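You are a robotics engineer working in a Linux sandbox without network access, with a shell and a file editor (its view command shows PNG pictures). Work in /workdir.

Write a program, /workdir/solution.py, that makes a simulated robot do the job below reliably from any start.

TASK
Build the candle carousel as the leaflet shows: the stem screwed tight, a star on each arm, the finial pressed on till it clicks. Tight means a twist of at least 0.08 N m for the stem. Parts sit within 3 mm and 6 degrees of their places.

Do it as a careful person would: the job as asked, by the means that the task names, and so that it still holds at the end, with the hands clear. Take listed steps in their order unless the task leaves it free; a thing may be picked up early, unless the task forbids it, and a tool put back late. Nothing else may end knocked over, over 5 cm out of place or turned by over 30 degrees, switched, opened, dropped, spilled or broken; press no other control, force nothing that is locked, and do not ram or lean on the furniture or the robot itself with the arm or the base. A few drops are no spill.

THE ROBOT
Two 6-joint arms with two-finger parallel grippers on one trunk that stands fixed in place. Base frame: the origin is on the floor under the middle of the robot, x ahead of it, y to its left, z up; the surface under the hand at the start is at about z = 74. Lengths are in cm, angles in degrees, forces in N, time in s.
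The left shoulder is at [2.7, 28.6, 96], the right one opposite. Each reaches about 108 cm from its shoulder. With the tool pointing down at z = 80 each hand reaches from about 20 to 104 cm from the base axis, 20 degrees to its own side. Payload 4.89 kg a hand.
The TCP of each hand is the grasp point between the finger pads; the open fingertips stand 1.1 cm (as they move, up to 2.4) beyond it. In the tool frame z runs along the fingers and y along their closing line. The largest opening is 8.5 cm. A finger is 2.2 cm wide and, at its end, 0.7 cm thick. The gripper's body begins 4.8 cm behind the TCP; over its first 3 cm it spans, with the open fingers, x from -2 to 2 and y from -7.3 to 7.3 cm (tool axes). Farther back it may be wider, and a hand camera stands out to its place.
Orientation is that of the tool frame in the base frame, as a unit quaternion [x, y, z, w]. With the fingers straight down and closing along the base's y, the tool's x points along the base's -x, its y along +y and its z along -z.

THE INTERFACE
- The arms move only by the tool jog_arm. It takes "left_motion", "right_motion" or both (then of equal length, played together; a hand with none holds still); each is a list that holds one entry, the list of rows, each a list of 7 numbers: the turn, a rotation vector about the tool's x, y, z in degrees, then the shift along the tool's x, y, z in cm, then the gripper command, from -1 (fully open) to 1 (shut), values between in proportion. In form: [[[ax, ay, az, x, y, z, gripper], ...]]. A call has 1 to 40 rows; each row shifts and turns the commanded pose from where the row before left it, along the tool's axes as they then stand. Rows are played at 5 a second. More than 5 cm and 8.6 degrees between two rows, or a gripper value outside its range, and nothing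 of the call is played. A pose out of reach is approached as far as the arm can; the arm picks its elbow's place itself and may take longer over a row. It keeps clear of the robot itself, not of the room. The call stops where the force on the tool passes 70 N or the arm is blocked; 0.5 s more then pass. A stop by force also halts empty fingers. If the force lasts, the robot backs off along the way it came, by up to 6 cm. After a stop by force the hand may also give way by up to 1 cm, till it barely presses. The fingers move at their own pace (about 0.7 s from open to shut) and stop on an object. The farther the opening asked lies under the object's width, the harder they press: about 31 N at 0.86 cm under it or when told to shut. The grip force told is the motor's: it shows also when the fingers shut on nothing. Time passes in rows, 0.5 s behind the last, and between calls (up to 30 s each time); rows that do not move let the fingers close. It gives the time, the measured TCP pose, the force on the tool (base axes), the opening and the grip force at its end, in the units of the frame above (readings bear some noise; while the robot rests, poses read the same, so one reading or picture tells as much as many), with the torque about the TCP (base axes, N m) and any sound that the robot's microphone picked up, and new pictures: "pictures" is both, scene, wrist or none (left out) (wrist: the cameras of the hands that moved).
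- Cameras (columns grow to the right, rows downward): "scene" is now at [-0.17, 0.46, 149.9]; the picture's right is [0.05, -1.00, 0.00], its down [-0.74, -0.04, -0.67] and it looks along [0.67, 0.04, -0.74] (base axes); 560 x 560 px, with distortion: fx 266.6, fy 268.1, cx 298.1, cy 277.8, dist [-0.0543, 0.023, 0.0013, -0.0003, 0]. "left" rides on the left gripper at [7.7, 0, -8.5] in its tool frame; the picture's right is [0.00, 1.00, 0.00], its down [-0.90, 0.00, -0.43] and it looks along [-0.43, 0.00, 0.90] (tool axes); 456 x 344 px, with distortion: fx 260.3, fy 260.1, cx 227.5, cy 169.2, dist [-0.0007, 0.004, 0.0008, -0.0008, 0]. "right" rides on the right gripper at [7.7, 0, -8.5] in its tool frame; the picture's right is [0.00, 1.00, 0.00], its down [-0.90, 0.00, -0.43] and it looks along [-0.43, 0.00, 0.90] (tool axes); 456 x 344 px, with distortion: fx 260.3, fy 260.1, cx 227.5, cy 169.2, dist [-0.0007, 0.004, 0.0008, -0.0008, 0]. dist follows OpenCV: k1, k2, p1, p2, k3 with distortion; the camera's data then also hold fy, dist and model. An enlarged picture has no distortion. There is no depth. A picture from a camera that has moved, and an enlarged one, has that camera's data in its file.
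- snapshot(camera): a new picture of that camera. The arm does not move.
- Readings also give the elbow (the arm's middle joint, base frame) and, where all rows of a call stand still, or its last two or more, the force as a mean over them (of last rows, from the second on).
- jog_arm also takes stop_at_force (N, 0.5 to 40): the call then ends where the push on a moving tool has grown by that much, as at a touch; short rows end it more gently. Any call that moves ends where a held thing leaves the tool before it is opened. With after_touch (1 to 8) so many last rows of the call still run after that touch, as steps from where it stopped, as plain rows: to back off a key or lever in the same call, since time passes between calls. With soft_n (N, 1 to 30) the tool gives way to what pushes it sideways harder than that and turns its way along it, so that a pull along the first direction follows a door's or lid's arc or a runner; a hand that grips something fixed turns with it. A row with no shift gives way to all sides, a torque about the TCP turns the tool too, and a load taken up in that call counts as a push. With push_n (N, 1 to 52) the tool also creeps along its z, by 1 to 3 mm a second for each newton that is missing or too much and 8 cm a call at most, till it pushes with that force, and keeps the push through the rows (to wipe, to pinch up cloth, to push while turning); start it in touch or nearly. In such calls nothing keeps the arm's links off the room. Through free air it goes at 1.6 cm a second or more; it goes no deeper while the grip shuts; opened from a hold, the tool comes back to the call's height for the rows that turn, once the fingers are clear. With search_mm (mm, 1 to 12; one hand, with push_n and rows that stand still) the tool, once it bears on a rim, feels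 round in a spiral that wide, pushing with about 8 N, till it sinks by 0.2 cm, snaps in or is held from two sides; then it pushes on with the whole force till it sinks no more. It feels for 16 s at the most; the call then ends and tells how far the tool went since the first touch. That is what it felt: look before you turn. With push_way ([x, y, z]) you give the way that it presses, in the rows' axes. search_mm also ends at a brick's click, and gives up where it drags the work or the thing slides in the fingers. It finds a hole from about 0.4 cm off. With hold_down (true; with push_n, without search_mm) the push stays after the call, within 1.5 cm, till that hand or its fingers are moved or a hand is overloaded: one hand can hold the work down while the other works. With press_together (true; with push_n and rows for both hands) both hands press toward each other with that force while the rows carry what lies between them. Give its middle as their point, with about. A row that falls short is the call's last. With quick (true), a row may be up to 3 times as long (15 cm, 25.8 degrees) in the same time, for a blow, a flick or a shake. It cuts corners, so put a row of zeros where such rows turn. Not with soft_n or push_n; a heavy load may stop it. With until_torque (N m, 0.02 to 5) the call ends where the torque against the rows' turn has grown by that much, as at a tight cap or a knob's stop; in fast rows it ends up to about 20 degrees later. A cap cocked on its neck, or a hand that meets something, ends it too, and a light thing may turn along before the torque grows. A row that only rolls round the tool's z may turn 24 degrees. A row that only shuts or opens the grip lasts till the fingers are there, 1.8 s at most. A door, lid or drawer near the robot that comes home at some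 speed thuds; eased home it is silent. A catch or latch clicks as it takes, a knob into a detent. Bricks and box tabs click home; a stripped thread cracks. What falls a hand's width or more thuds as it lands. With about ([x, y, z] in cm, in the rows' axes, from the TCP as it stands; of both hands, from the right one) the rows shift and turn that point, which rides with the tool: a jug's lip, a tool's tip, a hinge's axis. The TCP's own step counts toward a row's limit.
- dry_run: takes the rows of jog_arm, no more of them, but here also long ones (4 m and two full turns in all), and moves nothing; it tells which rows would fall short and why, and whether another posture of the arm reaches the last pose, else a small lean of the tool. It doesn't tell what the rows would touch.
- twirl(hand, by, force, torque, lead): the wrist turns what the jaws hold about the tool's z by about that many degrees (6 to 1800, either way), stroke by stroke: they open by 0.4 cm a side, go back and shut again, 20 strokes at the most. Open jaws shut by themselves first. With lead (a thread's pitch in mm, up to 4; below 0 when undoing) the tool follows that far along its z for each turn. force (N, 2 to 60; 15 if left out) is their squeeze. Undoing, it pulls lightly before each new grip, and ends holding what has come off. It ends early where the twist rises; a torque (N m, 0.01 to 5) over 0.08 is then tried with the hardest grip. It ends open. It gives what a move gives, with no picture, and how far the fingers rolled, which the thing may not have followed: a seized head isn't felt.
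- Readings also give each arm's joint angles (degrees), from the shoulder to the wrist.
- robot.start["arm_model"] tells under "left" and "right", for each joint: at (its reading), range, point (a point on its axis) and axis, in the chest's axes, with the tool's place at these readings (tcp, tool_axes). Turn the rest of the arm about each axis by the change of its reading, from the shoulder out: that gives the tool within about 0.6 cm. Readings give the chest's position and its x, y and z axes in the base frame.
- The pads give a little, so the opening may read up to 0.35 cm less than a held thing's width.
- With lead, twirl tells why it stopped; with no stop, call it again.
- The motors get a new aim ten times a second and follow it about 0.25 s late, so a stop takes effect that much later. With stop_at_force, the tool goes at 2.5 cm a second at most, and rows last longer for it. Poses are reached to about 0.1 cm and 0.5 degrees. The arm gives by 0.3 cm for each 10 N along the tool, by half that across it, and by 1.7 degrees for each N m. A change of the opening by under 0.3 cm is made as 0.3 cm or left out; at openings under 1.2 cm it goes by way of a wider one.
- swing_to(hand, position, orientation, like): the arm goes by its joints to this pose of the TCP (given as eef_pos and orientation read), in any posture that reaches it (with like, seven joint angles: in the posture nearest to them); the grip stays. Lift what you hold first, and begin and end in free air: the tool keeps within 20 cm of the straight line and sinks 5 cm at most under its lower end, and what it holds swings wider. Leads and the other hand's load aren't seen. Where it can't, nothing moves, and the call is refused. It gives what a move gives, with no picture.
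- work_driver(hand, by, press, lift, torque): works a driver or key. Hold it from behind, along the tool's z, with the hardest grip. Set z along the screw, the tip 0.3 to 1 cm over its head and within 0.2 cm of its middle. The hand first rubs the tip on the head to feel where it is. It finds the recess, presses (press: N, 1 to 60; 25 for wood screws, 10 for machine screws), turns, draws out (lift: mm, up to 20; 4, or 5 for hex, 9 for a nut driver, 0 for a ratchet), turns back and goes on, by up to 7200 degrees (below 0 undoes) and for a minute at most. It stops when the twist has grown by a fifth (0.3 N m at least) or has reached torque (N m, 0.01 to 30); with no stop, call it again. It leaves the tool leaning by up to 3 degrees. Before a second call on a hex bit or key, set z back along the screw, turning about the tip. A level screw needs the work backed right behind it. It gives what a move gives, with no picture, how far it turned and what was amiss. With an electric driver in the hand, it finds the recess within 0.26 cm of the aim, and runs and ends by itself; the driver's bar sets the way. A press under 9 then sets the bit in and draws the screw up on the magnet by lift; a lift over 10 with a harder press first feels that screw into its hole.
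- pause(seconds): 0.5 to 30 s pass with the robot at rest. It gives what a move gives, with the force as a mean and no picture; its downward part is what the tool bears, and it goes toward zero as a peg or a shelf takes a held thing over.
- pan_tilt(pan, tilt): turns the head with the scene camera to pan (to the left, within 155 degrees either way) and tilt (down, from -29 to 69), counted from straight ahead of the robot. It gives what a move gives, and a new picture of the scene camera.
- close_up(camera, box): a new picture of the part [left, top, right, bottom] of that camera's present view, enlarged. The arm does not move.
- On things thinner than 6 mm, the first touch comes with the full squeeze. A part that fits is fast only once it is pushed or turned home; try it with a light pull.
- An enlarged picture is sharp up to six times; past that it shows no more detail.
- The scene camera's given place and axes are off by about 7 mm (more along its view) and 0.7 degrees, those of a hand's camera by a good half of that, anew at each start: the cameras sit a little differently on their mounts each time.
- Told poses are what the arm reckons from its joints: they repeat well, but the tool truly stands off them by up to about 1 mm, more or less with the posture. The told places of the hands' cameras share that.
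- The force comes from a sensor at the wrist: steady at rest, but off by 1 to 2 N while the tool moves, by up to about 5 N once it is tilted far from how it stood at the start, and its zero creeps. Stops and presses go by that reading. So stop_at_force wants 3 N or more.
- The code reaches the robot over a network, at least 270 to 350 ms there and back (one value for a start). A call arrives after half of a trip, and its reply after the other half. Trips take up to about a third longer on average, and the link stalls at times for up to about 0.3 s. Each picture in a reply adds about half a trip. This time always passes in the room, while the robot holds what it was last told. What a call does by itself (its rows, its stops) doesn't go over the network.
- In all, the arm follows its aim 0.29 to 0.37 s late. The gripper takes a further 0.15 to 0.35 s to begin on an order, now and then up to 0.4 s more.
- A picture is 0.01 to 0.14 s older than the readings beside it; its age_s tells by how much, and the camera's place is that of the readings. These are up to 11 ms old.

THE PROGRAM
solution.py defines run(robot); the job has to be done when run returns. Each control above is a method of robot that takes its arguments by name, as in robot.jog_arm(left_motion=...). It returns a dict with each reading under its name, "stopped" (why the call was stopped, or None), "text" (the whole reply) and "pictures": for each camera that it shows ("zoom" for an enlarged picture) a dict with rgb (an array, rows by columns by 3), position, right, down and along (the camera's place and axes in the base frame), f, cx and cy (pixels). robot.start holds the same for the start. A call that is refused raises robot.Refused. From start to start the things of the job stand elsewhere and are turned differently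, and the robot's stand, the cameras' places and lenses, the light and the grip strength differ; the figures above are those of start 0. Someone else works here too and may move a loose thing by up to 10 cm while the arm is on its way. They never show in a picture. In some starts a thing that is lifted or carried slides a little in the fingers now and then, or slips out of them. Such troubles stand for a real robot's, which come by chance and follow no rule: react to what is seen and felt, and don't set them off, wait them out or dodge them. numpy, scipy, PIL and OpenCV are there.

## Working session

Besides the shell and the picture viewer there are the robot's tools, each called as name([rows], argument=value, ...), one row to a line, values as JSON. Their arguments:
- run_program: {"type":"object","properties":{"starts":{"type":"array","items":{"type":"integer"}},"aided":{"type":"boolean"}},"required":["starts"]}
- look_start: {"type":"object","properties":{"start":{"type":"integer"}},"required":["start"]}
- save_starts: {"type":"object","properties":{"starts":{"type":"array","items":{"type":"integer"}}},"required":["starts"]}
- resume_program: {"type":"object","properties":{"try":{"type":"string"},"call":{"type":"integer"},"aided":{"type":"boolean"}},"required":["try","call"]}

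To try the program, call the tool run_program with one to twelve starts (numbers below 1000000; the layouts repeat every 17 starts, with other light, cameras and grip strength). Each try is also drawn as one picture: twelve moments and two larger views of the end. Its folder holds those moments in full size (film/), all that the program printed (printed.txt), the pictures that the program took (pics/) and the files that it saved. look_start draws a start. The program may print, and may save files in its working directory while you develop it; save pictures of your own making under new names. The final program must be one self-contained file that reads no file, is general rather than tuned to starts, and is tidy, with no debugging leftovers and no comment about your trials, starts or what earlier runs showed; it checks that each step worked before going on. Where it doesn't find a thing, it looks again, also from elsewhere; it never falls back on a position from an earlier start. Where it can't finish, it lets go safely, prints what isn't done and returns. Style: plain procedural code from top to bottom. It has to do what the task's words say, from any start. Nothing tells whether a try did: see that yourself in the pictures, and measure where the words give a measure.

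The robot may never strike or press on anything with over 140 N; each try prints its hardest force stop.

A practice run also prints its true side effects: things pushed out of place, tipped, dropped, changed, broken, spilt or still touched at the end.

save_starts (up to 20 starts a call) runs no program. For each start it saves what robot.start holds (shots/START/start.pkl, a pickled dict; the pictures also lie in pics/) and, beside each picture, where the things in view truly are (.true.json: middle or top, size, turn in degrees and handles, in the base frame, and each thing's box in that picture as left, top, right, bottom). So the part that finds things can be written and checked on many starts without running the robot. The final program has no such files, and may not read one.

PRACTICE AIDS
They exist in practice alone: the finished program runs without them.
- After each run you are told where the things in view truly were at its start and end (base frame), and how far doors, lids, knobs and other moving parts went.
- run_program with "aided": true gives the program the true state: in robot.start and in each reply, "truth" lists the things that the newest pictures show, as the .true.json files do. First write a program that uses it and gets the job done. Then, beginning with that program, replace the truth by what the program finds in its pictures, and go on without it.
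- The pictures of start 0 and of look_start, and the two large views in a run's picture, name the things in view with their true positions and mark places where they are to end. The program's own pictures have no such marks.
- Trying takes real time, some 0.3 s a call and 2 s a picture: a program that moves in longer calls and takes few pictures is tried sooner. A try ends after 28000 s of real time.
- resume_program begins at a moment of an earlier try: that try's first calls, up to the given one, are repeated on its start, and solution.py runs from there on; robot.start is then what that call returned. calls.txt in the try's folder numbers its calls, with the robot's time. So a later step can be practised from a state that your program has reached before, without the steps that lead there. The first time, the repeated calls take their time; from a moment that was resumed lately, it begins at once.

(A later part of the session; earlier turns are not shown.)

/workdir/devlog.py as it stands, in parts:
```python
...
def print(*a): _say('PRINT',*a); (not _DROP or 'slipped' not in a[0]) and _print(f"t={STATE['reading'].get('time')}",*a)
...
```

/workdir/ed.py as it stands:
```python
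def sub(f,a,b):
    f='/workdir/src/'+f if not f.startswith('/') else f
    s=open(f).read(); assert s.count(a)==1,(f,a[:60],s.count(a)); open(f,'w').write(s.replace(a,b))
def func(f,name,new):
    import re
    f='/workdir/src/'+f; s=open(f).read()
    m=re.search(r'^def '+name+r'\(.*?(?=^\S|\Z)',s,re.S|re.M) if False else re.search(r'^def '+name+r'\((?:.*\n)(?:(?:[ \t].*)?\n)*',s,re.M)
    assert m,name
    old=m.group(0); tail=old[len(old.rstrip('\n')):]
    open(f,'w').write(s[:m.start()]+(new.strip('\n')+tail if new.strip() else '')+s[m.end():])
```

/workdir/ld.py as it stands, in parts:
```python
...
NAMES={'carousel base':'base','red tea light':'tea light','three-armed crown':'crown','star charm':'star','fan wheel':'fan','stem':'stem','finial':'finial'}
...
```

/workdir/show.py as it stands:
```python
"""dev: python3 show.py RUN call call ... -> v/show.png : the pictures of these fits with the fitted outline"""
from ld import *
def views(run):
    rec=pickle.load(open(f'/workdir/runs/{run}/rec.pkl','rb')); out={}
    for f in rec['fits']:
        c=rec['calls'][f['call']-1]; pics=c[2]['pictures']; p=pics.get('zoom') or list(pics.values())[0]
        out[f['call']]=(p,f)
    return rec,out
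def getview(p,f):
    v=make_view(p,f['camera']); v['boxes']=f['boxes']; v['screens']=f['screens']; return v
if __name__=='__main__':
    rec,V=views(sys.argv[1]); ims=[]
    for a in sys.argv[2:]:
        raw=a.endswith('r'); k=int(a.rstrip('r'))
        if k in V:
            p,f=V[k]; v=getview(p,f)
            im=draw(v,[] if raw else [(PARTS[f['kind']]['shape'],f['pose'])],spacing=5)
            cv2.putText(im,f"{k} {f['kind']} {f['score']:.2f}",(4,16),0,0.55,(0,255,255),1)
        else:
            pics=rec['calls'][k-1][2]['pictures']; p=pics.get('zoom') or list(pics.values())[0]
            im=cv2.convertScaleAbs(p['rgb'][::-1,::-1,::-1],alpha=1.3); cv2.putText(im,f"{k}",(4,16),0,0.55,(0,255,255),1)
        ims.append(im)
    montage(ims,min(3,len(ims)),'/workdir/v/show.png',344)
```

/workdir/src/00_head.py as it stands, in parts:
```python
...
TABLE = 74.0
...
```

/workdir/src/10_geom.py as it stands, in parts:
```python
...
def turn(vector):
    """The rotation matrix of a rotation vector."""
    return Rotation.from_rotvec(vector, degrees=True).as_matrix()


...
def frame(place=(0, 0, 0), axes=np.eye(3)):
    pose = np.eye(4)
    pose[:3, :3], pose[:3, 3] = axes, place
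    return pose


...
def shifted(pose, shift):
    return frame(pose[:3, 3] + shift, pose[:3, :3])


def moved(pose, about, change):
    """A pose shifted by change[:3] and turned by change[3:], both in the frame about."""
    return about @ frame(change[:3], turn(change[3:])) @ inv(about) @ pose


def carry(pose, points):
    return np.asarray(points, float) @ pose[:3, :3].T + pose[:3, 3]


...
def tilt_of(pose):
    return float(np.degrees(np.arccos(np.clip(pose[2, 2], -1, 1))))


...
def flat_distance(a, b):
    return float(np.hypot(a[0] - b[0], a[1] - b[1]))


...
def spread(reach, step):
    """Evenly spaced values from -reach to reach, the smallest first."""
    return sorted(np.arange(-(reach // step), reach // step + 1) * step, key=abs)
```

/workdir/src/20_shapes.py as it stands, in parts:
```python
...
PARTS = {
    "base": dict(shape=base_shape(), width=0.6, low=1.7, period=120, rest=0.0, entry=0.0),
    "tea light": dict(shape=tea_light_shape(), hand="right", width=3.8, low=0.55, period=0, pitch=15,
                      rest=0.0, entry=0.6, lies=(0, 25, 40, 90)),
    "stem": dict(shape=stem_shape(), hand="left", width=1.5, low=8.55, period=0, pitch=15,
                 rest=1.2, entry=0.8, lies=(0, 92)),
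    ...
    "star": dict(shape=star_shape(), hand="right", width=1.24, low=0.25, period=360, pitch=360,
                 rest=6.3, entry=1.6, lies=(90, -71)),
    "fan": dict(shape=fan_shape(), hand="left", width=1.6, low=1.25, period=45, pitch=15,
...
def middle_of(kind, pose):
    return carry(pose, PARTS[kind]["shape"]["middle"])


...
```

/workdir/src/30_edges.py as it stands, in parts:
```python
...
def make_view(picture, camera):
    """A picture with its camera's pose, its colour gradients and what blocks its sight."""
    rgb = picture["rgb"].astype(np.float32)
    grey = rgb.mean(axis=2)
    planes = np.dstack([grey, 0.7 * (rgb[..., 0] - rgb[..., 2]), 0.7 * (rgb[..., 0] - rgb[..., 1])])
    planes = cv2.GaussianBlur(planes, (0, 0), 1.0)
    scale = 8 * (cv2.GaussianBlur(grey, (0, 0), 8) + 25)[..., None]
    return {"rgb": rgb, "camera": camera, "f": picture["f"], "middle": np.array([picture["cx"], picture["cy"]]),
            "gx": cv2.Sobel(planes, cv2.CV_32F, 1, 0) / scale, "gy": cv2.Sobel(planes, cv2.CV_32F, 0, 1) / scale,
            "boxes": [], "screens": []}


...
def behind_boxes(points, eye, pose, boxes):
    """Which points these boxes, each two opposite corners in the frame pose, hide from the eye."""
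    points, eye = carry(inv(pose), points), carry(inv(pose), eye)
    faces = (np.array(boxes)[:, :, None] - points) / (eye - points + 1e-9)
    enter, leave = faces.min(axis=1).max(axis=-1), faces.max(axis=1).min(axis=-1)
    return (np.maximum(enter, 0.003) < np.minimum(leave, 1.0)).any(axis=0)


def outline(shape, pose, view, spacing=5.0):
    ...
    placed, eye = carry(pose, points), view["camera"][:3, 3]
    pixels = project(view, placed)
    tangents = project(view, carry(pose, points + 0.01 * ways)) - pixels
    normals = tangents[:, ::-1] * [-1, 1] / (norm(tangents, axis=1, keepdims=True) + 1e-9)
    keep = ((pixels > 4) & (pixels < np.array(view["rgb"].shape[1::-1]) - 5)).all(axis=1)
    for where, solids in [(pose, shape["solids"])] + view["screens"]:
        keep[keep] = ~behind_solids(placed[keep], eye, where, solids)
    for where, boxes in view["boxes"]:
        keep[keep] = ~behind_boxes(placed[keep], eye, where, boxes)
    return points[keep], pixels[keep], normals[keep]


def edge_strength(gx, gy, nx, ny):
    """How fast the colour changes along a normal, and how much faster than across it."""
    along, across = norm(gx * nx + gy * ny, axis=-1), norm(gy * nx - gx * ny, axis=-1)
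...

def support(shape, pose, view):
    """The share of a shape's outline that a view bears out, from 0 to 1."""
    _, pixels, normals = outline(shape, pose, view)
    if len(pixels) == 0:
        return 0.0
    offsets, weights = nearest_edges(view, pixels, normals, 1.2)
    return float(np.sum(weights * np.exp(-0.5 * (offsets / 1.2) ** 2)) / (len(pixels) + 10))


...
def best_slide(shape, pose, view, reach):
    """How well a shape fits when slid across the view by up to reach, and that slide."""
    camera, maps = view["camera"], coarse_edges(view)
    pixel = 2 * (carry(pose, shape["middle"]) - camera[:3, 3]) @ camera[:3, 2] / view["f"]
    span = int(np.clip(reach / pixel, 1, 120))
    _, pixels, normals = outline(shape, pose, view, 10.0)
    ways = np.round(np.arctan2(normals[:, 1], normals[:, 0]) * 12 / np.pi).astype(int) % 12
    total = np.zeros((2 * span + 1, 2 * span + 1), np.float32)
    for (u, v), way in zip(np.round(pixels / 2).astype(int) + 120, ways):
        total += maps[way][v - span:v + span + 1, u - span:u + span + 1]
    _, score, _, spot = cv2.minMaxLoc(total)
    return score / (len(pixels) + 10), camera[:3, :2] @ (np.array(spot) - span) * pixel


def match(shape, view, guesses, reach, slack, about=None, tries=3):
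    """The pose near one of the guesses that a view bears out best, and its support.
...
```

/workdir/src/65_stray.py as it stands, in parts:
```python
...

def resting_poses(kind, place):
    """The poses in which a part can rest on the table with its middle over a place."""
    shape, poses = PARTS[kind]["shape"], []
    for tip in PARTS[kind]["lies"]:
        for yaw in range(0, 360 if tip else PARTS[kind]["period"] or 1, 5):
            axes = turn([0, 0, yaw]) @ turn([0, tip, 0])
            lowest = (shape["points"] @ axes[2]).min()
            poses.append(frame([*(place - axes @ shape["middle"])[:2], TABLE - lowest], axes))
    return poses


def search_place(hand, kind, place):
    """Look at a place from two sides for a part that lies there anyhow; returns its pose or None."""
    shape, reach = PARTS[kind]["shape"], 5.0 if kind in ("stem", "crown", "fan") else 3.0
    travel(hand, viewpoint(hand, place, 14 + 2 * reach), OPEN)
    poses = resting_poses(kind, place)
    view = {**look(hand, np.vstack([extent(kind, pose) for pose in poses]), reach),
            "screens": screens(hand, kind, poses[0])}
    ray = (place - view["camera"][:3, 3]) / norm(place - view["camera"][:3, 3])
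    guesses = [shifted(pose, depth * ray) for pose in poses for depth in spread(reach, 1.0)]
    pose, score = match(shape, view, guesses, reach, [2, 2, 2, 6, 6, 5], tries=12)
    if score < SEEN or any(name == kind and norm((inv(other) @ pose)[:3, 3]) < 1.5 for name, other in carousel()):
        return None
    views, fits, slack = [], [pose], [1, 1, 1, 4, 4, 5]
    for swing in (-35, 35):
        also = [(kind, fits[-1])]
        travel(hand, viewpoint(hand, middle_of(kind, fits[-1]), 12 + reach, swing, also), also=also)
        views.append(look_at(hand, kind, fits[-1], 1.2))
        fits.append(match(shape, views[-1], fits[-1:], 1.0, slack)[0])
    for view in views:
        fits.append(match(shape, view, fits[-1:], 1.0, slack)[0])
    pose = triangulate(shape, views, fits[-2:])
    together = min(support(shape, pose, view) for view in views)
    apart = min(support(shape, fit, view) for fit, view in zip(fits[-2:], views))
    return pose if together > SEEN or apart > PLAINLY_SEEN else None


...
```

View /workdir/v/show.png

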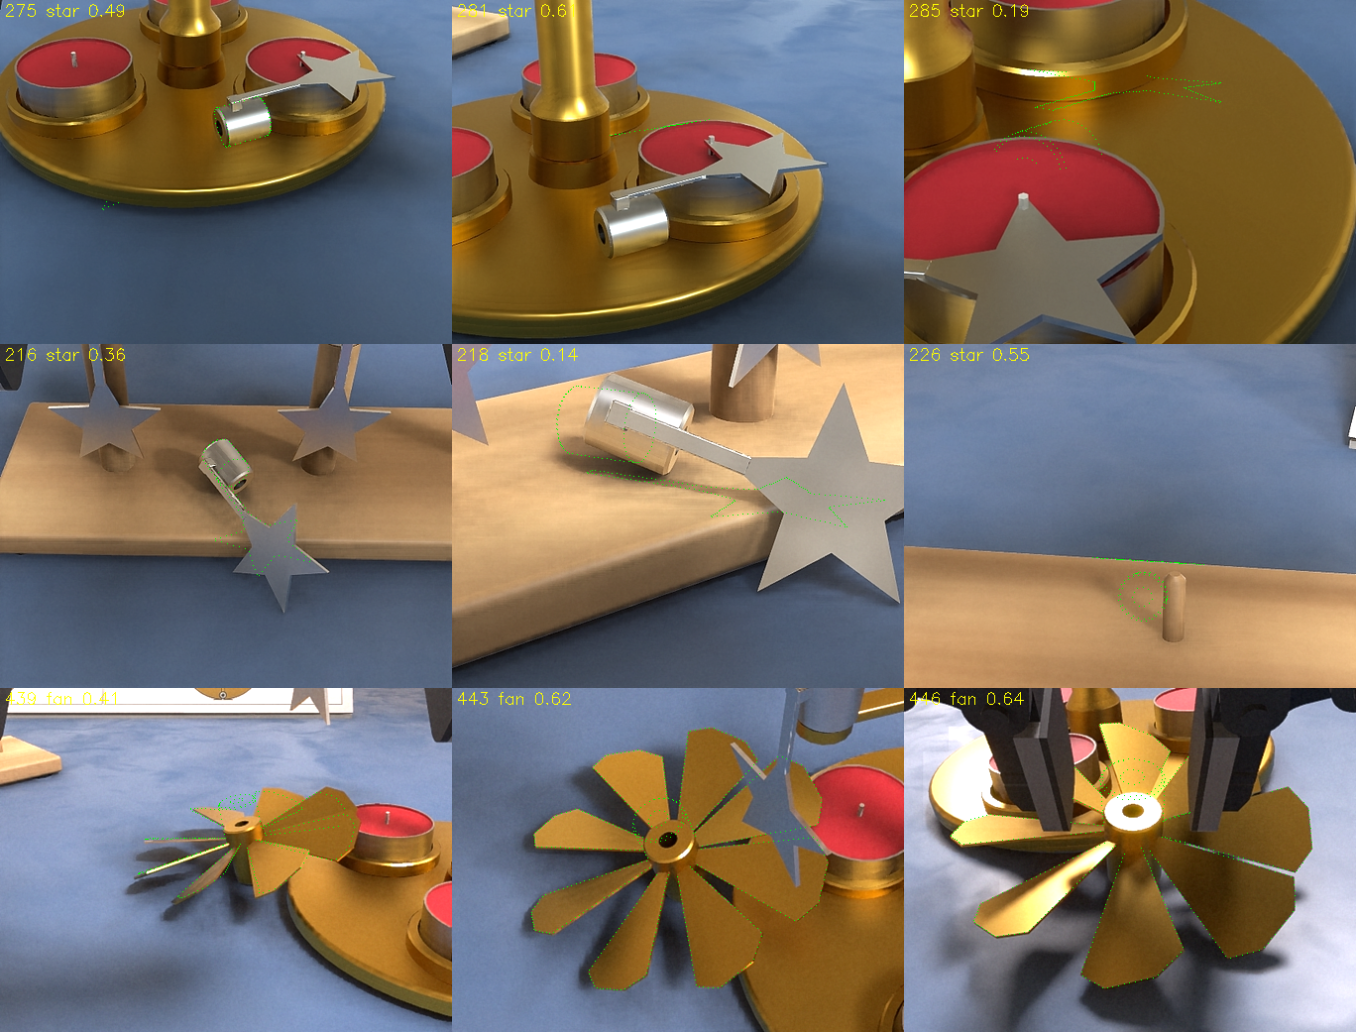

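```bash
cd /workdir && grep -B2 "left the tool" runs/01[78]*/log.txt | sed 's/ d (.*s$//; s/stopped in row \([0-9]*\).*tool/stop \1/; s/runs.//; s/.log.txt.//; s/; the comm.*th//' | cut -c1-150; grep -h "leant\|meet the" runs/01[5678]*/log.txt | cut -c1-170 | head
```

```text
018_start4[124|252.1]    sight base 0.60 (71.37 -1.94 73.99) yaw 22.6 tilt 0.0
018_start4[127|264.4]    measure_load tea light 0.60 (68.17 0.70 79.94) yaw -7.5 tilt 0.8
018_start4[128|267.2]     jog_arm r (66.59 0.76 82.78) F (-1.8 1.1 0.5) gap 0.0 stop 2e 
--
018_start4[653|1444.1] home_in miss (0.058 -0.017 -0.045)
018_start4[654|1446.7] set_fingers 0.0 -> 1.52 F(-1.5 1.1 0.2)
018_start4[655|1448.8]     jog_arm l (85.41 32.74 81.58) F (-1.4 1.2 -0.7) gap 0.0 stop 6e  
--
018_start4[711|1562.0] home_in miss (0.011 0.033 -0.004)
018_start4[712|1563.7] set_fingers 0.0 -> 1.45 F(0.2 -1.5 -0.7)
018_start4[714|1572.1]     jog_arm r (76.22 -15.95 83.68) F (0.0 -1.4 -1.1) gap 0.0 stop 28 
--
018_start7[164|396.8] home_in miss (0.019 -0.004 0.056)
018_start7[165|399.4] set_fingers 0.0 -> 1.6 F(0.8 0.3 1.2)
018_start7[166|401.8]     jog_arm l (91.64 23.63 80.92) F (1.3 0.2 0.3) gap 0.0 stop 6e  
--
018_start8[210|560.7] home_in miss (0.045 0.023 0.008)
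018_start8[211|563.5] set_fingers 0.0 -> 1.16 F(0.9 -0.4 0.2)
018_start8[212|565.5]     jog_arm r (95.46 -36.62 85.73) F (0.8 -0.2 -0.7) gap 0.0 stop 6e 
[339|810.5]     jog_arm r (70.67 2.89 95.29) F (-0.5 -1.9 0.5) gap 1.25  ['right hand out of reach, approached as far as the arm can: row 38 (row 38: the arm would meet t
[340|812.8]     jog_arm r (70.67 2.89 95.29) F (-0.4 -1.9 0.5) gap 1.25  ['right hand out of reach, approached as far as the arm can: row 7 (row 7: the arm would meet the
[345|842.7]     jog_arm r (70.68 2.87 95.35) F (0.3 -2.2 0.2) gap 1.25  ['right hand out of reach, approached as far as the arm can: row 38 (row 38: the arm would meet th
[346|845.2]     jog_arm r (70.68 2.87 95.35) F (0.6 -2.3 0.1) gap 1.25  ['right hand out of reach, approached as far as the arm can: row 8 (row 8: the arm would meet the 
[578|1411.5]     jog_arm r (96.36 9.63 82.83) F (0.7 -0.7 2.2) gap 8.47  ['the right forearm leant on something, up to 42 N', 'hardest press of base, trunk or arm so far:
[579|1415.7]     jog_arm r (62.07 -6.32 82.08) F (0.6 -0.8 1.3) gap 8.47  ['the right forearm leant on something, up to 49 N', 'hardest press of base, trunk or arm so far
[227|541.6]     jog_arm r (87.31 20.80 84.08) F (-2.2 -3.3 0.4) gap 8.53  ['the right forearm leant on something, up to 48 N', 'hardest press of base, trunk or arm so far
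[228|546.0]     jog_arm r (85.12 -27.49 82.79) F (-0.6 -1.5 -0.7) gap 8.53  ['the right forearm leant on something, up to 53 N', 'hardest press of base, trunk or arm so f
```

```bash
cd /workdir && cat > t_mkset.py <<'E'
"""dev: collect first views of stray searches with the truth -> search_set.pkl"""
from show import *
S=[]
for d in sorted(sum([glob.glob(f'runs/{r}_start*') for r in sys.argv[1:]],[])):
    run=d.split('/')[1]; rec,V=views(run); seen=[]; F=rec['fits']
    for prev,f in zip(F,F[1:]):
        if f['by']!='search_place' or (prev['by']=='search_place' and np.allclose(f['guess'],prev['pose'])): continue
        kind=f['kind']; c=rec['calls'][f['call']-1][2]; place=f.get('place',np.array([*middle_of(kind,f['guess'])[:2],74.8]))
        T=[t for t in c.get('truth') or [] if NAMES.get(t['name'])==kind and flat_distance(t['centre'],place)<6 and t['centre'][2]<78.5+5*(kind=='stem')]
        t=min(T,key=lambda t:flat_distance(t['centre'],place)) if T else None
        key=(kind,*np.round(place[:2]/2))
        if key in seen or (t is None and len(S)%3): continue
        seen.append(key); S.append(dict(run=run,f=f,p=c['pictures']['zoom'],place=place,t=t))
pickle.dump(S,open('search_set.pkl','wb'))
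from collections import Counter
print(Counter((s['f']['kind'],s['t'] is not None) for s in S))
E
python3 t_mkset.py 016 017 018; nproc
```

```text
Counter({('tea light', True): 29, ('star', True): 27, ('stem', True): 20, ('fan', True): 9, ('crown', True): 8, ('finial', True): 8, ('stem', False): 1, ('finial', False): 1, ('star', False): 1})
2
```

```bash
cd /workdir && python3 - <<'E'
from ed import *
sub('30_edges.py','''        keep[keep] = ~behind_boxes(placed[keep], eye, where, boxes)
    return''','''        keep[keep] = ~behind_boxes(placed[keep], eye, where, boxes)
    if view["searched"]:
        # Edges that fall together count once.
        once = np.unique(np.round(pixels[keep] / spacing) @ [1, 1000], return_index=True)[1]
        keep = np.flatnonzero(keep)[once]
    return''')
sub('30_edges.py','''"boxes": [], "screens": []}''','''"boxes": [], "screens": [], "searched": False}''')
sub('30_edges.py','''def support(shape, pose, view):''','''def doubt(view):
    """How many edge points count as missing; in a search a little piece of an outline proves nothing."""
    return 40 if view["searched"] else 10


def support(shape, pose, view):''')
sub('30_edges.py','/ (len(pixels) + 10))','/ (len(pixels) + doubt(view)))')
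sub('30_edges.py','score / (len(pixels) + 10),','score / (len(pixels) + doubt(view)),')
func('65_stray.py','resting_poses','''
def resting_poses(kind, place):
    """Poses in which a part may rest on the table with its middle over a place."""
    shape, period, poses = PARTS[kind]["shape"], PARTS[kind]["period"], []
    for tip in PARTS[kind]["lies"]:
        for yaw, roll in product(range(0, 360, 10) if tip else [0], range(0, period or 1, 30 if tip else 8)):
            axes = turn([0, 0, yaw]) @ turn([0, tip, 0]) @ turn([0, 0, roll])
            lowest = (shape["points"] @ axes[2]).min()
            poses.append(frame([*(place - axes @ shape["middle"])[:2], TABLE - lowest], axes))
    return poses


def recognise(shape, view, poses, reach):
    """The best fit of a shape that lies about as in one of many poses, and its support."""
    ray = carry(poses[0], shape["middle"]) - view["camera"][:3, 3]
    ray /= norm(ray)
    view, turns = {**view, "searched": True}, np.vstack([np.zeros(3), np.eye(3), -np.eye(3)])
    guesses = [shifted(pose, depth * reach * ray) for pose in poses for depth in (-0.8, -0.25, 0.3)]
    for angle in (12, 8, 5, 3):
        slides = sorted(((*best_slide(shape, guess, view, reach), guess) for guess in guesses), key=first, reverse=True)
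        poses = [shifted(guess, shift) for _, shift, guess in slides[:2 * angle]]
        guesses = [moved(pose, frame(carry(pose, shape["middle"])), [*depth * angle * ray, *angle * way])
                   for pose in poses for way in turns for depth in (0, -0.08, 0.08)]
        reach = 0.8
    return match(shape, view, guesses, reach, [2, 2, 2, 6, 6, 5], tries=6)
''')
sub('20_shapes.py','lies=(0, 25, 40, 90)','lies=(0, 20, 40, 65, 90)')
sub('20_shapes.py','lies=(90, -71)','lies=(68, 92)')
sub('65_stray.py','''    ray = (place - view["camera"][:3, 3]) / norm(place - view["camera"][:3, 3])
    guesses = [shifted(pose, depth * ray) for pose in poses for depth in spread(reach, 1.0)]
    pose, score = match(shape, view, guesses, reach, [2, 2, 2, 6, 6, 5], tries=12)
''','''    pose, score = recognise(shape, view, poses, reach)
''')
E
cat > t_search.py <<'E'
from show import *
def box_mid(kind,pose):
    if kind=='crown': return carry(pose,(1.6,0,.9))
    P=PARTS[kind]['shape']['points']; return carry(pose,(P.min(0)+P.max(0))/2)
S=pickle.load(open('search_set.pkl','rb')); part,parts=map(int,sys.argv[1].split('/')); kinds=sys.argv[2:]
for i,s in enumerate(S):
    f,t=s['f'],s['t']; kind=f['kind']
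    if i%parts!=part or kinds and kind not in kinds: continue
    v=getview(s['p'],f); t0=time.time(); eye=f['camera'][:3,3]
    pose,score=recognise(PARTS[kind]['shape'],v,resting_poses(kind,s['place']),5.0 if kind in('stem','crown','fan') else 3.0)
    def err(p):
        if t is None: return ''
        d=box_mid(kind,p)-t['centre'] if kind!='crown' else (p[:3,3]-t['centre'])
        r=t['centre']-eye; r/=norm(r); return f"{norm(d-(d@r)*r):4.1f} {d@r:4.1f} tilt {tilt_of(p)-t['tilt']:4.0f}"
    print(i,s['run'],f['call'],kind,'none' if t is None else t['tilt'],f"| old {f['score']:.2f} {err(f['pose'])} | new {score:.2f} {err(pose)} {time.time()-t0:.0f}s",flush=True)
E
export OMP_NUM_THREADS=1; python3 t_search.py 0/2 > o0.txt & python3 t_search.py 1/2 > o1.txt; wait; cat o0.txt o1.txt | sort -k4,4 -k1,1n | sed 's/_start/_/; s/tea light/tea/; s/tilt//g'
```

```text
11 017_0 255 crown 21 | old 0.39  0.9 -0.4   -15 | new 0.52  1.0  1.6    -0 3s
28 017_5 182 crown 0 | old 0.54  1.0  1.8     1 | new 0.46  1.0  1.8     1 3s
33 018_0 220 crown 7 | old 0.63  1.1  1.5    -0 | new 0.54  1.1  1.6    -0 3s
51 018_10 197 crown 6 | old 0.56  1.1  1.5    -0 | new 0.48  1.1  1.6     1 5s
60 018_12 222 crown 9 | old 0.65  1.0  1.6     0 | new 0.56  1.0  1.6     0 4s
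65 018_2 218 crown 11 | old 0.69  0.7  1.8    -0 | new 0.58  0.7  1.8    -0 4s
85 018_4 228 crown 13 | old 0.59  1.1  1.5    -0 | new 0.54  1.2  1.5     0 5s
100 018_8 182 crown 9 | old 0.66  0.6  1.8     0 | new 0.57  0.6  1.8     0 5s
37 018_0 427 fan 0 | old 0.71  0.0 -0.1     0 | new 0.64  0.0 -0.1     0 4s
46 018_1 419 fan 9 | old 0.78  0.1 -0.0    -0 | new 0.73  0.1 -0.0     0 5s
76 018_3 439 fan 165 | old 0.41  1.0  1.1  -153 | new 0.46  1.0 -0.5  -150 4s
77 018_3 458 fan 165 | old 0.34  0.9  2.5  -157 | new 0.47  1.0 -0.6  -150 5s
78 018_3 460 fan 165 | old 0.61  0.8 -0.8  -150 | new 0.59  0.8 -0.8  -150 5s
79 018_3 517 fan 165 | old 0.26  0.5  6.4  -160 | new 0.48  1.0 -0.6  -150 5s
80 018_3 521 fan 165 | old 0.36  1.0  4.9  -160 | new 0.46  1.0 -0.5  -150 5s
89 018_4 678 fan 0 | old 0.72  0.0 -0.0     0 | new 0.65  0.0 -0.0     0 6s
102 018_8 337 fan 12 | old 0.74  0.0 -0.1    -0 | new 0.68  0.0 -0.0    -0 5s
38 018_0 470 finial 88 | old 0.57  0.1  1.0    -2 | new 0.45  0.1  1.0    -3 4s
47 018_1 459 finial 89 | old 0.58  0.1  0.3     1 | new 0.43  0.1  0.3    -0 5s
55 018_10 427 finial 0 | old 0.51  0.1  1.2     4 | new 0.35  0.1  1.2     8 4s
63 018_12 447 finial 89 | old 0.52  0.1  0.4    -4 | new 0.38  0.1  0.2    -3 3s
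81 018_3 567 finial none | old 0.03  | new 0.03  4s
82 018_3 580 finial 0 | old 0.64  0.1  0.2     0 | new 0.50  0.1  0.2     2 4s
90 018_4 722 finial 88 | old 0.50  0.1  1.9     6 | new 0.38  0.1  2.0     7 5s
97 018_7 642 finial 88 | old 0.54  0.0  0.5    -0 | new 0.42  0.0  0.4     1 3s
103 018_8 380 finial 88 | old 0.59  0.1  0.6    -1 | new 0.47  0.1  0.5    -1 5s
12 017_0 305 star 77 | old 0.56  0.0 -0.0    -0 | new 0.48  0.0 -0.0     0 10s
13 017_0 319 star 77 | old 0.28  2.3 -2.3    15 | new 0.32  0.6 -1.6   -10 10s
14 017_0 351 star 71 | old 0.65  0.0 -0.0     1 | new 0.53  0.0 -0.0     1 10s
26 017_3 185 star 69 | old 0.56  0.1 -0.1     1 | new 0.45  0.1  0.0    -0 7s
29 017_5 230 star 59 | old 0.63  0.1 -0.4     4 | new 0.53  0.1 -0.3     2 9s
34 018_0 288 star 78 | old 0.65  0.1  0.0     0 | new 0.53  0.1 -0.2    -0 11s
35 018_0 346 star 79 | old 0.60  0.1 -0.0     1 | new 0.47  0.1 -0.1     1 9s
36 018_0 360 star 71 | old 0.60  0.0 -0.0     2 | new 0.50  0.0 -0.0     2 10s
43 018_1 263 star 82 | old 0.63  0.1  0.1     1 | new 0.52  0.1  0.1     1 12s
44 018_1 278 star 91 | old 0.60  0.0  0.1    -0 | new 0.52  0.0  0.0    -0 10s
45 018_1 327 star 91 | old 0.67  0.0  0.1     0 | new 0.56  0.0  0.1     1 13s
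52 018_10 244 star 91 | old 0.57  0.1 -0.2    -1 | new 0.48  0.1 -0.3     1 7s
53 018_10 304 star 71 | old 0.62  0.2 -0.2     1 | new 0.49  0.2 -0.2     1 9s
54 018_10 319 star 71 | old 0.59  0.1 -0.1     1 | new 0.49  0.1 -0.3     0 9s
61 018_12 293 star 91 | old 0.59  0.0 -0.2     0 | new 0.46  0.0 -0.3     0 8s
62 018_12 353 star 78 | old 0.62  0.1 -0.0    -0 | new 0.51  0.1 -0.2    -0 11s
66 018_2 269 star 78 | old 0.54  0.1 -0.0    -0 | new 0.44  0.1 -0.1    -0 12s
67 018_2 286 star 107 | old 0.33  0.1  1.6   -30 | new 0.35  0.0  1.4    -7 10s
68 018_2 310 star 78 | old 0.53  0.1  0.0    -0 | new 0.43  0.1 -0.0    -0 13s
74 018_3 310 star 91 | old 0.62  0.1  0.2     1 | new 0.52  0.1  0.2     1 9s
75 018_3 354 star 91 | old 0.61  0.1 -0.2     0 | new 0.49  0.1 -0.2     0 14s
86 018_4 275 star 93 | old 0.49  3.8 -1.4    -8 | new 0.52  0.0  0.1    -0 10s
87 018_4 281 star 93 | old 0.61  1.9  5.2   -27 | new 0.38  0.8  1.2    -2 10s
88 018_4 324 star 71 | old 0.56  0.0 -0.1     1 | new 0.46  0.0  0.0    -0 11s
94 018_7 216 star 74 | old 0.36  0.6  2.1    20 | new 0.49  0.1 -0.2     0 10s
95 018_7 327 star 74 | old 0.34  4.1  4.0    19 | new 0.43  0.1 -0.2     1 8s
96 018_7 329 star none | old 0.12  | new 0.31  8s
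101 018_8 263 star 71 | old 0.62  0.0 -0.0     0 | new 0.50  0.0 -0.1     0 9s
2 016_6 156 stem 92 | old 0.52  0.2  0.1    -2 | new 0.38  1.7  0.5     8 3s
3 016_6 168 stem 92 | old 0.57  0.8  2.2    -0 | new 0.38  2.2  1.3     8 3s
10 017_0 198 stem 0 | old 0.71  0.0  0.4     1 | new 0.55  0.0  0.4     1 3s
16 017_2 132 stem 99 | old 0.58  0.1  0.0    -1 | new 0.44  0.1 -0.0    -2 3s
17 017_2 138 stem 99 | old 0.56  0.1  1.0     0 | new 0.44  0.2  1.0     0 3s
18 017_2 144 stem 99 | old 0.60  0.1  1.3     3 | new 0.37  1.1  0.7    -1 3s
19 017_2 150 stem 99 | old 0.55  0.1  0.9     3 | new 0.44  0.1  1.0     6 3s
20 017_2 252 stem 99 | old 0.53  0.6  1.3    -4 | new 0.42  0.5  1.5    -2 3s
21 017_2 258 stem 99 | old 0.59  0.2  1.3     0 | new 0.43  0.5  0.6    -6 3s
22 017_2 276 stem 99 | old 0.59  0.1  1.1     4 | new 0.42  0.1  0.6     3 2s
23 017_2 326 stem 99 | old 0.60  0.1  1.5     4 | new 0.40  0.9  1.0     2 3s
24 017_2 332 stem none | old 0.54  | new 0.41  2s
25 017_2 401 stem 92 | old 0.62  0.3  1.6     2 | new 0.47  0.0  1.2     5 3s
27 017_5 129 stem 0 | old 0.57  0.0  0.7     3 | new 0.45  0.0  0.7     4 3s
32 018_0 163 stem 0 | old 0.63  0.1  0.2     1 | new 0.49  0.1  0.3     2 3s
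42 018_1 176 stem 92 | old 0.58  0.8  2.1     7 | new 0.38  1.9  1.3     5 2s
50 018_10 143 stem 0 | old 0.68  0.0  0.8     2 | new 0.51  0.0  0.8     2 2s
58 018_12 146 stem 85 | old 0.61  0.1  0.9     6 | new 0.46  0.4  0.6    -5 3s
59 018_12 160 stem 92 | old 0.57  0.4  1.5     2 | new 0.42  0.1 -0.1    -3 2s
72 018_3 164 stem 92 | old 0.58  0.8  2.0     4 | new 0.40  1.3  1.6     7 3s
73 018_3 179 stem 92 | old 0.58  0.5  1.8     1 | new 0.46  0.5  1.7     2 4s
0 016_11 60 tea 0 | old 0.74  0.1 -0.0     0 | new 0.59  0.1 -0.1     0 3s
1 016_6 41 tea 0 | old 0.70  0.1 -0.1     1 | new 0.54  0.1 -0.2     1 2s
4 017_0 45 tea 34 | old 0.61  1.1 -0.1    49 | new 0.57  0.1 -0.1     2 2s
5 017_0 55 tea 0 | old 0.55  0.2 -0.1     0 | new 0.52  3.2 -0.8    35 3s
6 017_0 74 tea 30 | old 0.39  0.6  1.4   -23 | new 0.50  0.1  0.1     3 2s
7 017_0 86 tea 0 | old 0.69  0.2 -0.0     0 | new 0.54  3.5 -0.5    31 3s
8 017_0 99 tea 28 | old 0.60  1.1 -0.1    52 | new 0.57  0.1 -0.1     2 2s
9 017_0 105 tea 0 | old 0.70  0.2 -0.1     0 | new 0.53  0.2 -0.1     2 2s
15 017_2 48 tea 0 | old 0.70  0.1 -0.1     0 | new 0.52  0.1 -0.2     2 3s
30 018_0 47 tea 0 | old 0.78  0.1 -0.1     0 | new 0.62  0.1 -0.1     0 3s
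31 018_0 116 tea 0 | old 0.77  0.1 -0.1     0 | new 0.60  0.1 -0.1     0 2s
39 018_1 66 tea 27 | old 0.77  0.1  0.0    -0 | new 0.63  0.1 -0.1    -0 2s
40 018_1 112 tea 9 | old 0.64  0.7  4.4    20 | new 0.61  0.0 -0.1    -0 3s
41 018_1 132 tea 9 | old 0.75  0.0  0.0    -0 | new 0.59  0.0 -0.1    -0 3s
48 018_10 62 tea 0 | old 0.67  0.2  0.0     0 | new 0.51  0.2 -0.2     2 2s
49 018_10 99 tea 21 | old 0.68  0.2 -0.2    -0 | new 0.57  0.2 -0.2    -1 3s
56 018_12 45 tea 0 | old 0.65  0.1 -0.0     0 | new 0.49  0.1  0.0     3 3s
57 018_12 66 tea 0 | old 0.69  0.1 -0.0     0 | new 0.53  0.1  0.2     3 3s
64 018_2 48 tea 0 | old 0.71  0.1 -0.1     0 | new 0.52  0.1 -0.2     2 2s
69 018_3 40 tea 0 | old 0.72  0.1 -0.0     0 | new 0.52  0.0  0.2     2 2s
70 018_3 80 tea 0 | old 0.75  0.1 -0.1     0 | new 0.60  0.1 -0.1     0 4s
71 018_3 101 tea 16 | old 0.68  0.1 -0.0     0 | new 0.53  0.1 -0.1    -1 3s
83 018_4 55 tea 31 | old 0.75  0.1  0.0    -0 | new 0.59  0.1 -0.0    -1 3s
84 018_4 99 tea 30 | old 0.68  0.2 -0.0     1 | new 0.48  0.2 -0.1     1 3s
91 018_5 45 tea 0 | old 0.73  0.1 -0.0     0 | new 0.58  0.0 -0.1     0 2s
92 018_7 47 tea 15 | old 0.81  0.1 -0.1    -0 | new 0.66  0.1 -0.1    -0 3s
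93 018_7 102 tea 0 | old 0.78  0.1 -0.1     0 | new 0.62  0.1 -0.1     0 3s
98 018_8 48 tea 11 | old 0.77  0.1 -0.0     0 | new 0.54  0.1  0.2    -2 2s
99 018_8 87 tea 38 | old 0.69  0.1 -0.0     0 | new 0.49  0.1 -0.0     1 2s
```

```bash
cd /workdir && wc -l src/*.py && cat src/00_head.py src/10_geom.py src/20_shapes.py
```

```text
   27 src/00_head.py
   73 src/10_geom.py
  146 src/20_shapes.py
  215 src/30_edges.py
   98 src/40_colour.py
  231 src/50_arms.py
  215 src/60_look.py
   97 src/65_stray.py
  262 src/70_handle.py
  199 src/80_job.py
 1563 total
"""Build the candle carousel in the order of its leaflet.

Things are spotted by colour in wide pictures of the hand cameras and then measured by
matching their outlines to enlarged pictures. Lengths are in cm, angles in degrees,
and a pose is a 4 x 4 matrix in the robot's base frame.
"""

from contextlib import suppress
from itertools import product

import cv2
import numpy as np
from numpy.linalg import inv, norm
from scipy.spatial.transform import Rotation

HANDS = ("left", "right")
TABLE = 74.0
UP = np.array([0.0, 0.0, 1.0])

# What the program knows as it goes: the robot, its last reading, and where things are.
STATE = {}


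class Setback(Exception):
    """A step did not work out."""


# ---------------------------------------------------------------- geometry


def turn(vector):
    """The rotation matrix of a rotation vector."""
    return Rotation.from_rotvec(vector, degrees=True).as_matrix()


def turn_vector(axes):
    return Rotation.from_matrix(axes).as_rotvec(degrees=True)


def frame(place=(0, 0, 0), axes=np.eye(3)):
    pose = np.eye(4)
    pose[:3, :3], pose[:3, 3] = axes, place
    return pose


def upright(place, yaw=0.0):
    return frame(place, turn([0, 0, yaw]))


def spun(pose, yaw):
    """A pose turned about its own z."""
    return pose @ upright((0, 0, 0), yaw)


def shifted(pose, shift):
    return frame(pose[:3, 3] + shift, pose[:3, :3])


def moved(pose, about, change):
    """A pose shifted by change[:3] and turned by change[3:], both in the frame about."""
    return about @ frame(change[:3], turn(change[3:])) @ inv(about) @ pose


def carry(pose, points):
    return np.asarray(points, float) @ pose[:3, :3].T + pose[:3, 3]


def heading(angle):
    return np.array([np.cos(np.radians(angle)), np.sin(np.radians(angle)), 0.0])


def azimuth(vector):
    return float(np.degrees(np.arctan2(vector[1], vector[0])))


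def yaw_of(pose):
    return azimuth(pose[:3, 0])


def tilt_of(pose):
    return float(np.degrees(np.arccos(np.clip(pose[2, 2], -1, 1))))


def wrap(angle, period=360.0):
    return (angle + period / 2) % period - period / 2


def flat_distance(a, b):
    return float(np.hypot(a[0] - b[0], a[1] - b[1]))


def first(option):
    return option[0]


def spread(reach, step):
    """Evenly spaced values from -reach to reach, the smallest first."""
    return sorted(np.arange(-(reach // step), reach // step + 1) * step, key=abs)


# ---------------------------------------------------------------- the shapes of the parts
# A shape stands on its origin. Its edges are rings (x, y, z, radius), the sides of round
# walls (x, y, z0, r0, z1, r1) and lines; solids (x, y, inner, outer, z0, z1) hide edges.


def lathe(profile, x=0.0, y=0.0, smooth=()):
    """A round piece from its (radius, height) corners; the smooth ones show no ring."""
    sides = [(r0, z0, r1, z1) for (r0, z0), (r1, z1) in zip(profile, profile[1:]) if z1 > z0]
    return {"rings": [(x, y, z, r) for k, (r, z) in enumerate(profile) if k not in smooth],
            "walls": [(x, y, z0, r0, z1, r1) for r0, z0, r1, z1 in sides if z1 - z0 > 0.15],
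            "solids": [(x, y, 0, min(r0, r1), z0, z1) for r0, z0, r1, z1 in sides]}


def polyline(corners):
    return {"lines": list(zip(corners, corners[1:]))}


def join(*pieces):
    """One shape out of several pieces, with a cloud of points that marks its extent."""
    shape = {key: [item for piece in pieces for item in piece.get(key, ())]
             for key in ("rings", "walls", "lines", "solids")}
    points = [r * heading(angle) + [x, y, z] for x, y, z, r in shape["rings"] for angle in range(0, 360, 45)]
    points += [end for line in shape["lines"] for end in line]
    points += [(x, y, z) for x, y, z0, _, z1, _ in shape["walls"] for z in np.arange(z1, z0, -1.5)]
    shape["points"] = np.array(points)
    shape["middle"] = shape["points"].mean(axis=0)
    return shape


def base_shape():
    pieces = [lathe([(7.17, 0.23), (7.17, 0.77), (7.06, 0.9)]), lathe([(1.3, 0.9), (1.2, 1.6)]),
              lathe([(0.3, 1.6), (0.3, 2.5), (0.17, 2.7)], smooth=(1,))]
    for x, y, _ in (cup[:3, 3] for cup in CUPS):
        corners = [(0.9, 2.31), (1.42, 2.31), (1.49, 2.25), (1.49, 1.985), (0.9, 1.98)]
        pieces.append({"rings": [(x, y, z, r) for z, r in corners], "solids": [(x, y, 1.97, 2.3, 0.8, 1.47)]})
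    return join(*pieces)


def tea_light_shape():
    return join(lathe([(1.9, 0), (1.9, 1.5), (1.835, 1.5)]))


def stem_shape():
    return join(lathe([(1.09, 0), (1.09, 1.29), (0.75, 1.9), (0.75, 9.95), (0.7, 10)], smooth=(2,)),
                lathe([(0.25, 10), (0.25, 14.9), (0.13, 15.1)], smooth=(1, 2)))


def crown_shape():
    pieces = [lathe([(0.8, 0), (0.8, 1.735), (0.74, 1.8), (0.295, 1.8)])]
    for pin in PINS:
        x, y, _ = pin[:3, 3]
        pieces += [lathe([(0.595, 0), (0.595, 0.32)], x, y),
                   lathe([(0.2, 0.32), (0.2, 1.28), (0.07, 1.5)], x, y, smooth=(1, 2))]
        pieces += [polyline(carry(pin, [(-5.6, side, -0.02), (-0.6, side, -0.02)])) for side in (-0.22, 0.22)]
    return join(*pieces)


def star_shape():
    """The sleeve with the star hanging on its +x side."""
    corners = [(0.92, radius * np.sin(angle), radius * np.cos(angle) - 2.72)
               for angle, radius in zip(np.radians(np.arange(36, 360, 36)), [0.79, 1.8] * 5)]
    strap = [(0.14, 1.01), (0.14, -1.3)], [(-0.14, -1.3), (-0.14, 1.01), (0.14, 1.01)]
    ends = [[(0.92, y, z) for y, z in side] for side in strap]
    return join(lathe([(0.62, 0), (0.62, 1.34), (0.56, 1.4), (0.25, 1.4)]), polyline(ends[0] + corners + ends[1]))


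def fan_shape():
    blade = [(0.8, 0.215), (4.3, 1.14), (4.8, 0.55), (4.8, -0.55), (4.3, -1.14), (0.8, -0.215)]
    blade = [(along, across, 0.674 + 0.45 * across) for along, across in blade]
    return join(lathe([(0.8, 0.9), (0.8, 2.335), (0.74, 2.4), (0.295, 2.4)], smooth=(0,)),
                *[polyline(carry(upright((0, 0, 0), yaw), blade)) for yaw in range(0, 360, 45)])


def finial_shape():
    return join(lathe([(0.7, 0), (0.7, 0.68)]),
                lathe([(0.69, 0.74), (0.73, 1.68), (0.45, 2.05), (0.08, 2.6)], smooth=(1, 2)))


def fingertip(gap):
    """How far the fingertips stand beyond the TCP at an opening."""
    return float(np.sqrt(5.749 ** 2 - (gap / 2 - 0.57) ** 2) - 3.32)


def pad_shape(gap, side):
    """The edges of one finger pad in the tool frame, as its hand's camera sees them."""
    tip = fingertip(gap)
    face, front, back = (side * (gap / 2 + depth) for depth in (-0.019, 0.158, 0.66))
    return join({"lines": [((1.1, front, tip - 0.6), (1.1, front, tip - 2.9)),
                           ((1.1, back, tip - 0.6), (1.1, back, tip - 2.9)),
                           ((1.1, front, tip - 3.7), (1.1, back, tip - 3.7)),
                           ((1.05, front, tip - 0.22), (1.05, back, tip - 0.22)),
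                           ((-1.055, face, tip - 0.6), (-1.055, face, tip - 3.2)),
                           ((0.5, face, tip), (-0.5, face, tip))]})


# The seats of the tea lights on the base, and of the stars on the crown.
CUPS = [upright(4.4 * heading(yaw) + 0.9 * UP, yaw) for yaw in (0, 120, 240)]
PINS = [upright(6.4 * heading(yaw) + 0.32 * UP, yaw) for yaw in (0, 120, 240)]

# For each kind of part: the hand that takes it, its width in the fingers, the height on it
# of the pads' lowest corner, after what turn it looks the same (period; 0 if it is round) and
# fits again (pitch), how high over the table it waits, how far it slides onto its seat, and
# at what tilts it can lie.
PARTS = {
    "base": dict(shape=base_shape(), width=0.6, low=1.7, period=120, rest=0.0, entry=0.0),
    "tea light": dict(shape=tea_light_shape(), hand="right", width=3.8, low=0.55, period=0, pitch=15,
                      rest=0.0, entry=0.6, lies=(0, 20, 40, 65, 90)),
    "stem": dict(shape=stem_shape(), hand="left", width=1.5, low=8.55, period=0, pitch=15,
                 rest=1.2, entry=0.8, lies=(0, 92)),
    "crown": dict(shape=crown_shape(), hand="left", width=1.6, low=0.6, period=120, pitch=120,
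                  rest=1.2, entry=5.1, lies=(0,)),
    "star": dict(shape=star_shape(), hand="right", width=1.24, low=0.25, period=360, pitch=360,
                 rest=6.3, entry=1.6, lies=(68, 92)),
    "fan": dict(shape=fan_shape(), hand="left", width=1.6, low=1.25, period=45, pitch=15,
                rest=1.2, entry=3.3, lies=(0,), shade=[(0, 0, 0, 4.8, 0.4, 0.95)]),
    "finial": dict(shape=finial_shape(), hand="right", width=1.46, low=0.3, period=0, pitch=15,
                   rest=0.0, entry=0.7, lies=(0, 90)),
    "board": dict(shape=join(lathe([(2.0, 0), (2.0, 1.2)])), rest=0.0),
    "post": dict(shape=join(lathe([(0.6, 1.2), (0.6, 7.3)])), rest=0.0),
}


# Where a lying part can be gripped at need: a point on it, across (0) or along (90) it, and the width there.
SPANS = {"tea light": [((0, 0, 0.75), 0, 3.8), ((0, 0, 0.75), 90, 1.5)],
         "stem": [((0, 0, level), 0, 1.5) for level in range(3, 10)],
         "star": [((0, 0, 0.7), 0, 1.24), ((0.92, 0, -2.16), 0, 3.42), ((0.5, 0, -1.4), 90, 5.6)],
         "finial": [((0, 0, 0.9), 0, 1.46), ((0, 0, 1.3), 90, 2.6)]}


def board(pose, length):
    """A board that runs along the y of a pose, as two rows of small round pieces."""
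    return [("board", pose @ frame((x, y, 0))) for x in (-1.7, 1.7) for y in np.linspace(-1, 1, 11) * (length / 2 - 1.6)]


def extent(kind, pose):
    return carry(pose, PARTS[kind]["shape"]["points"])


def middle_of(kind, pose):
    return carry(pose, PARTS[kind]["shape"]["middle"])


def is_lying(pose):
    return tilt_of(pose) > 25
```

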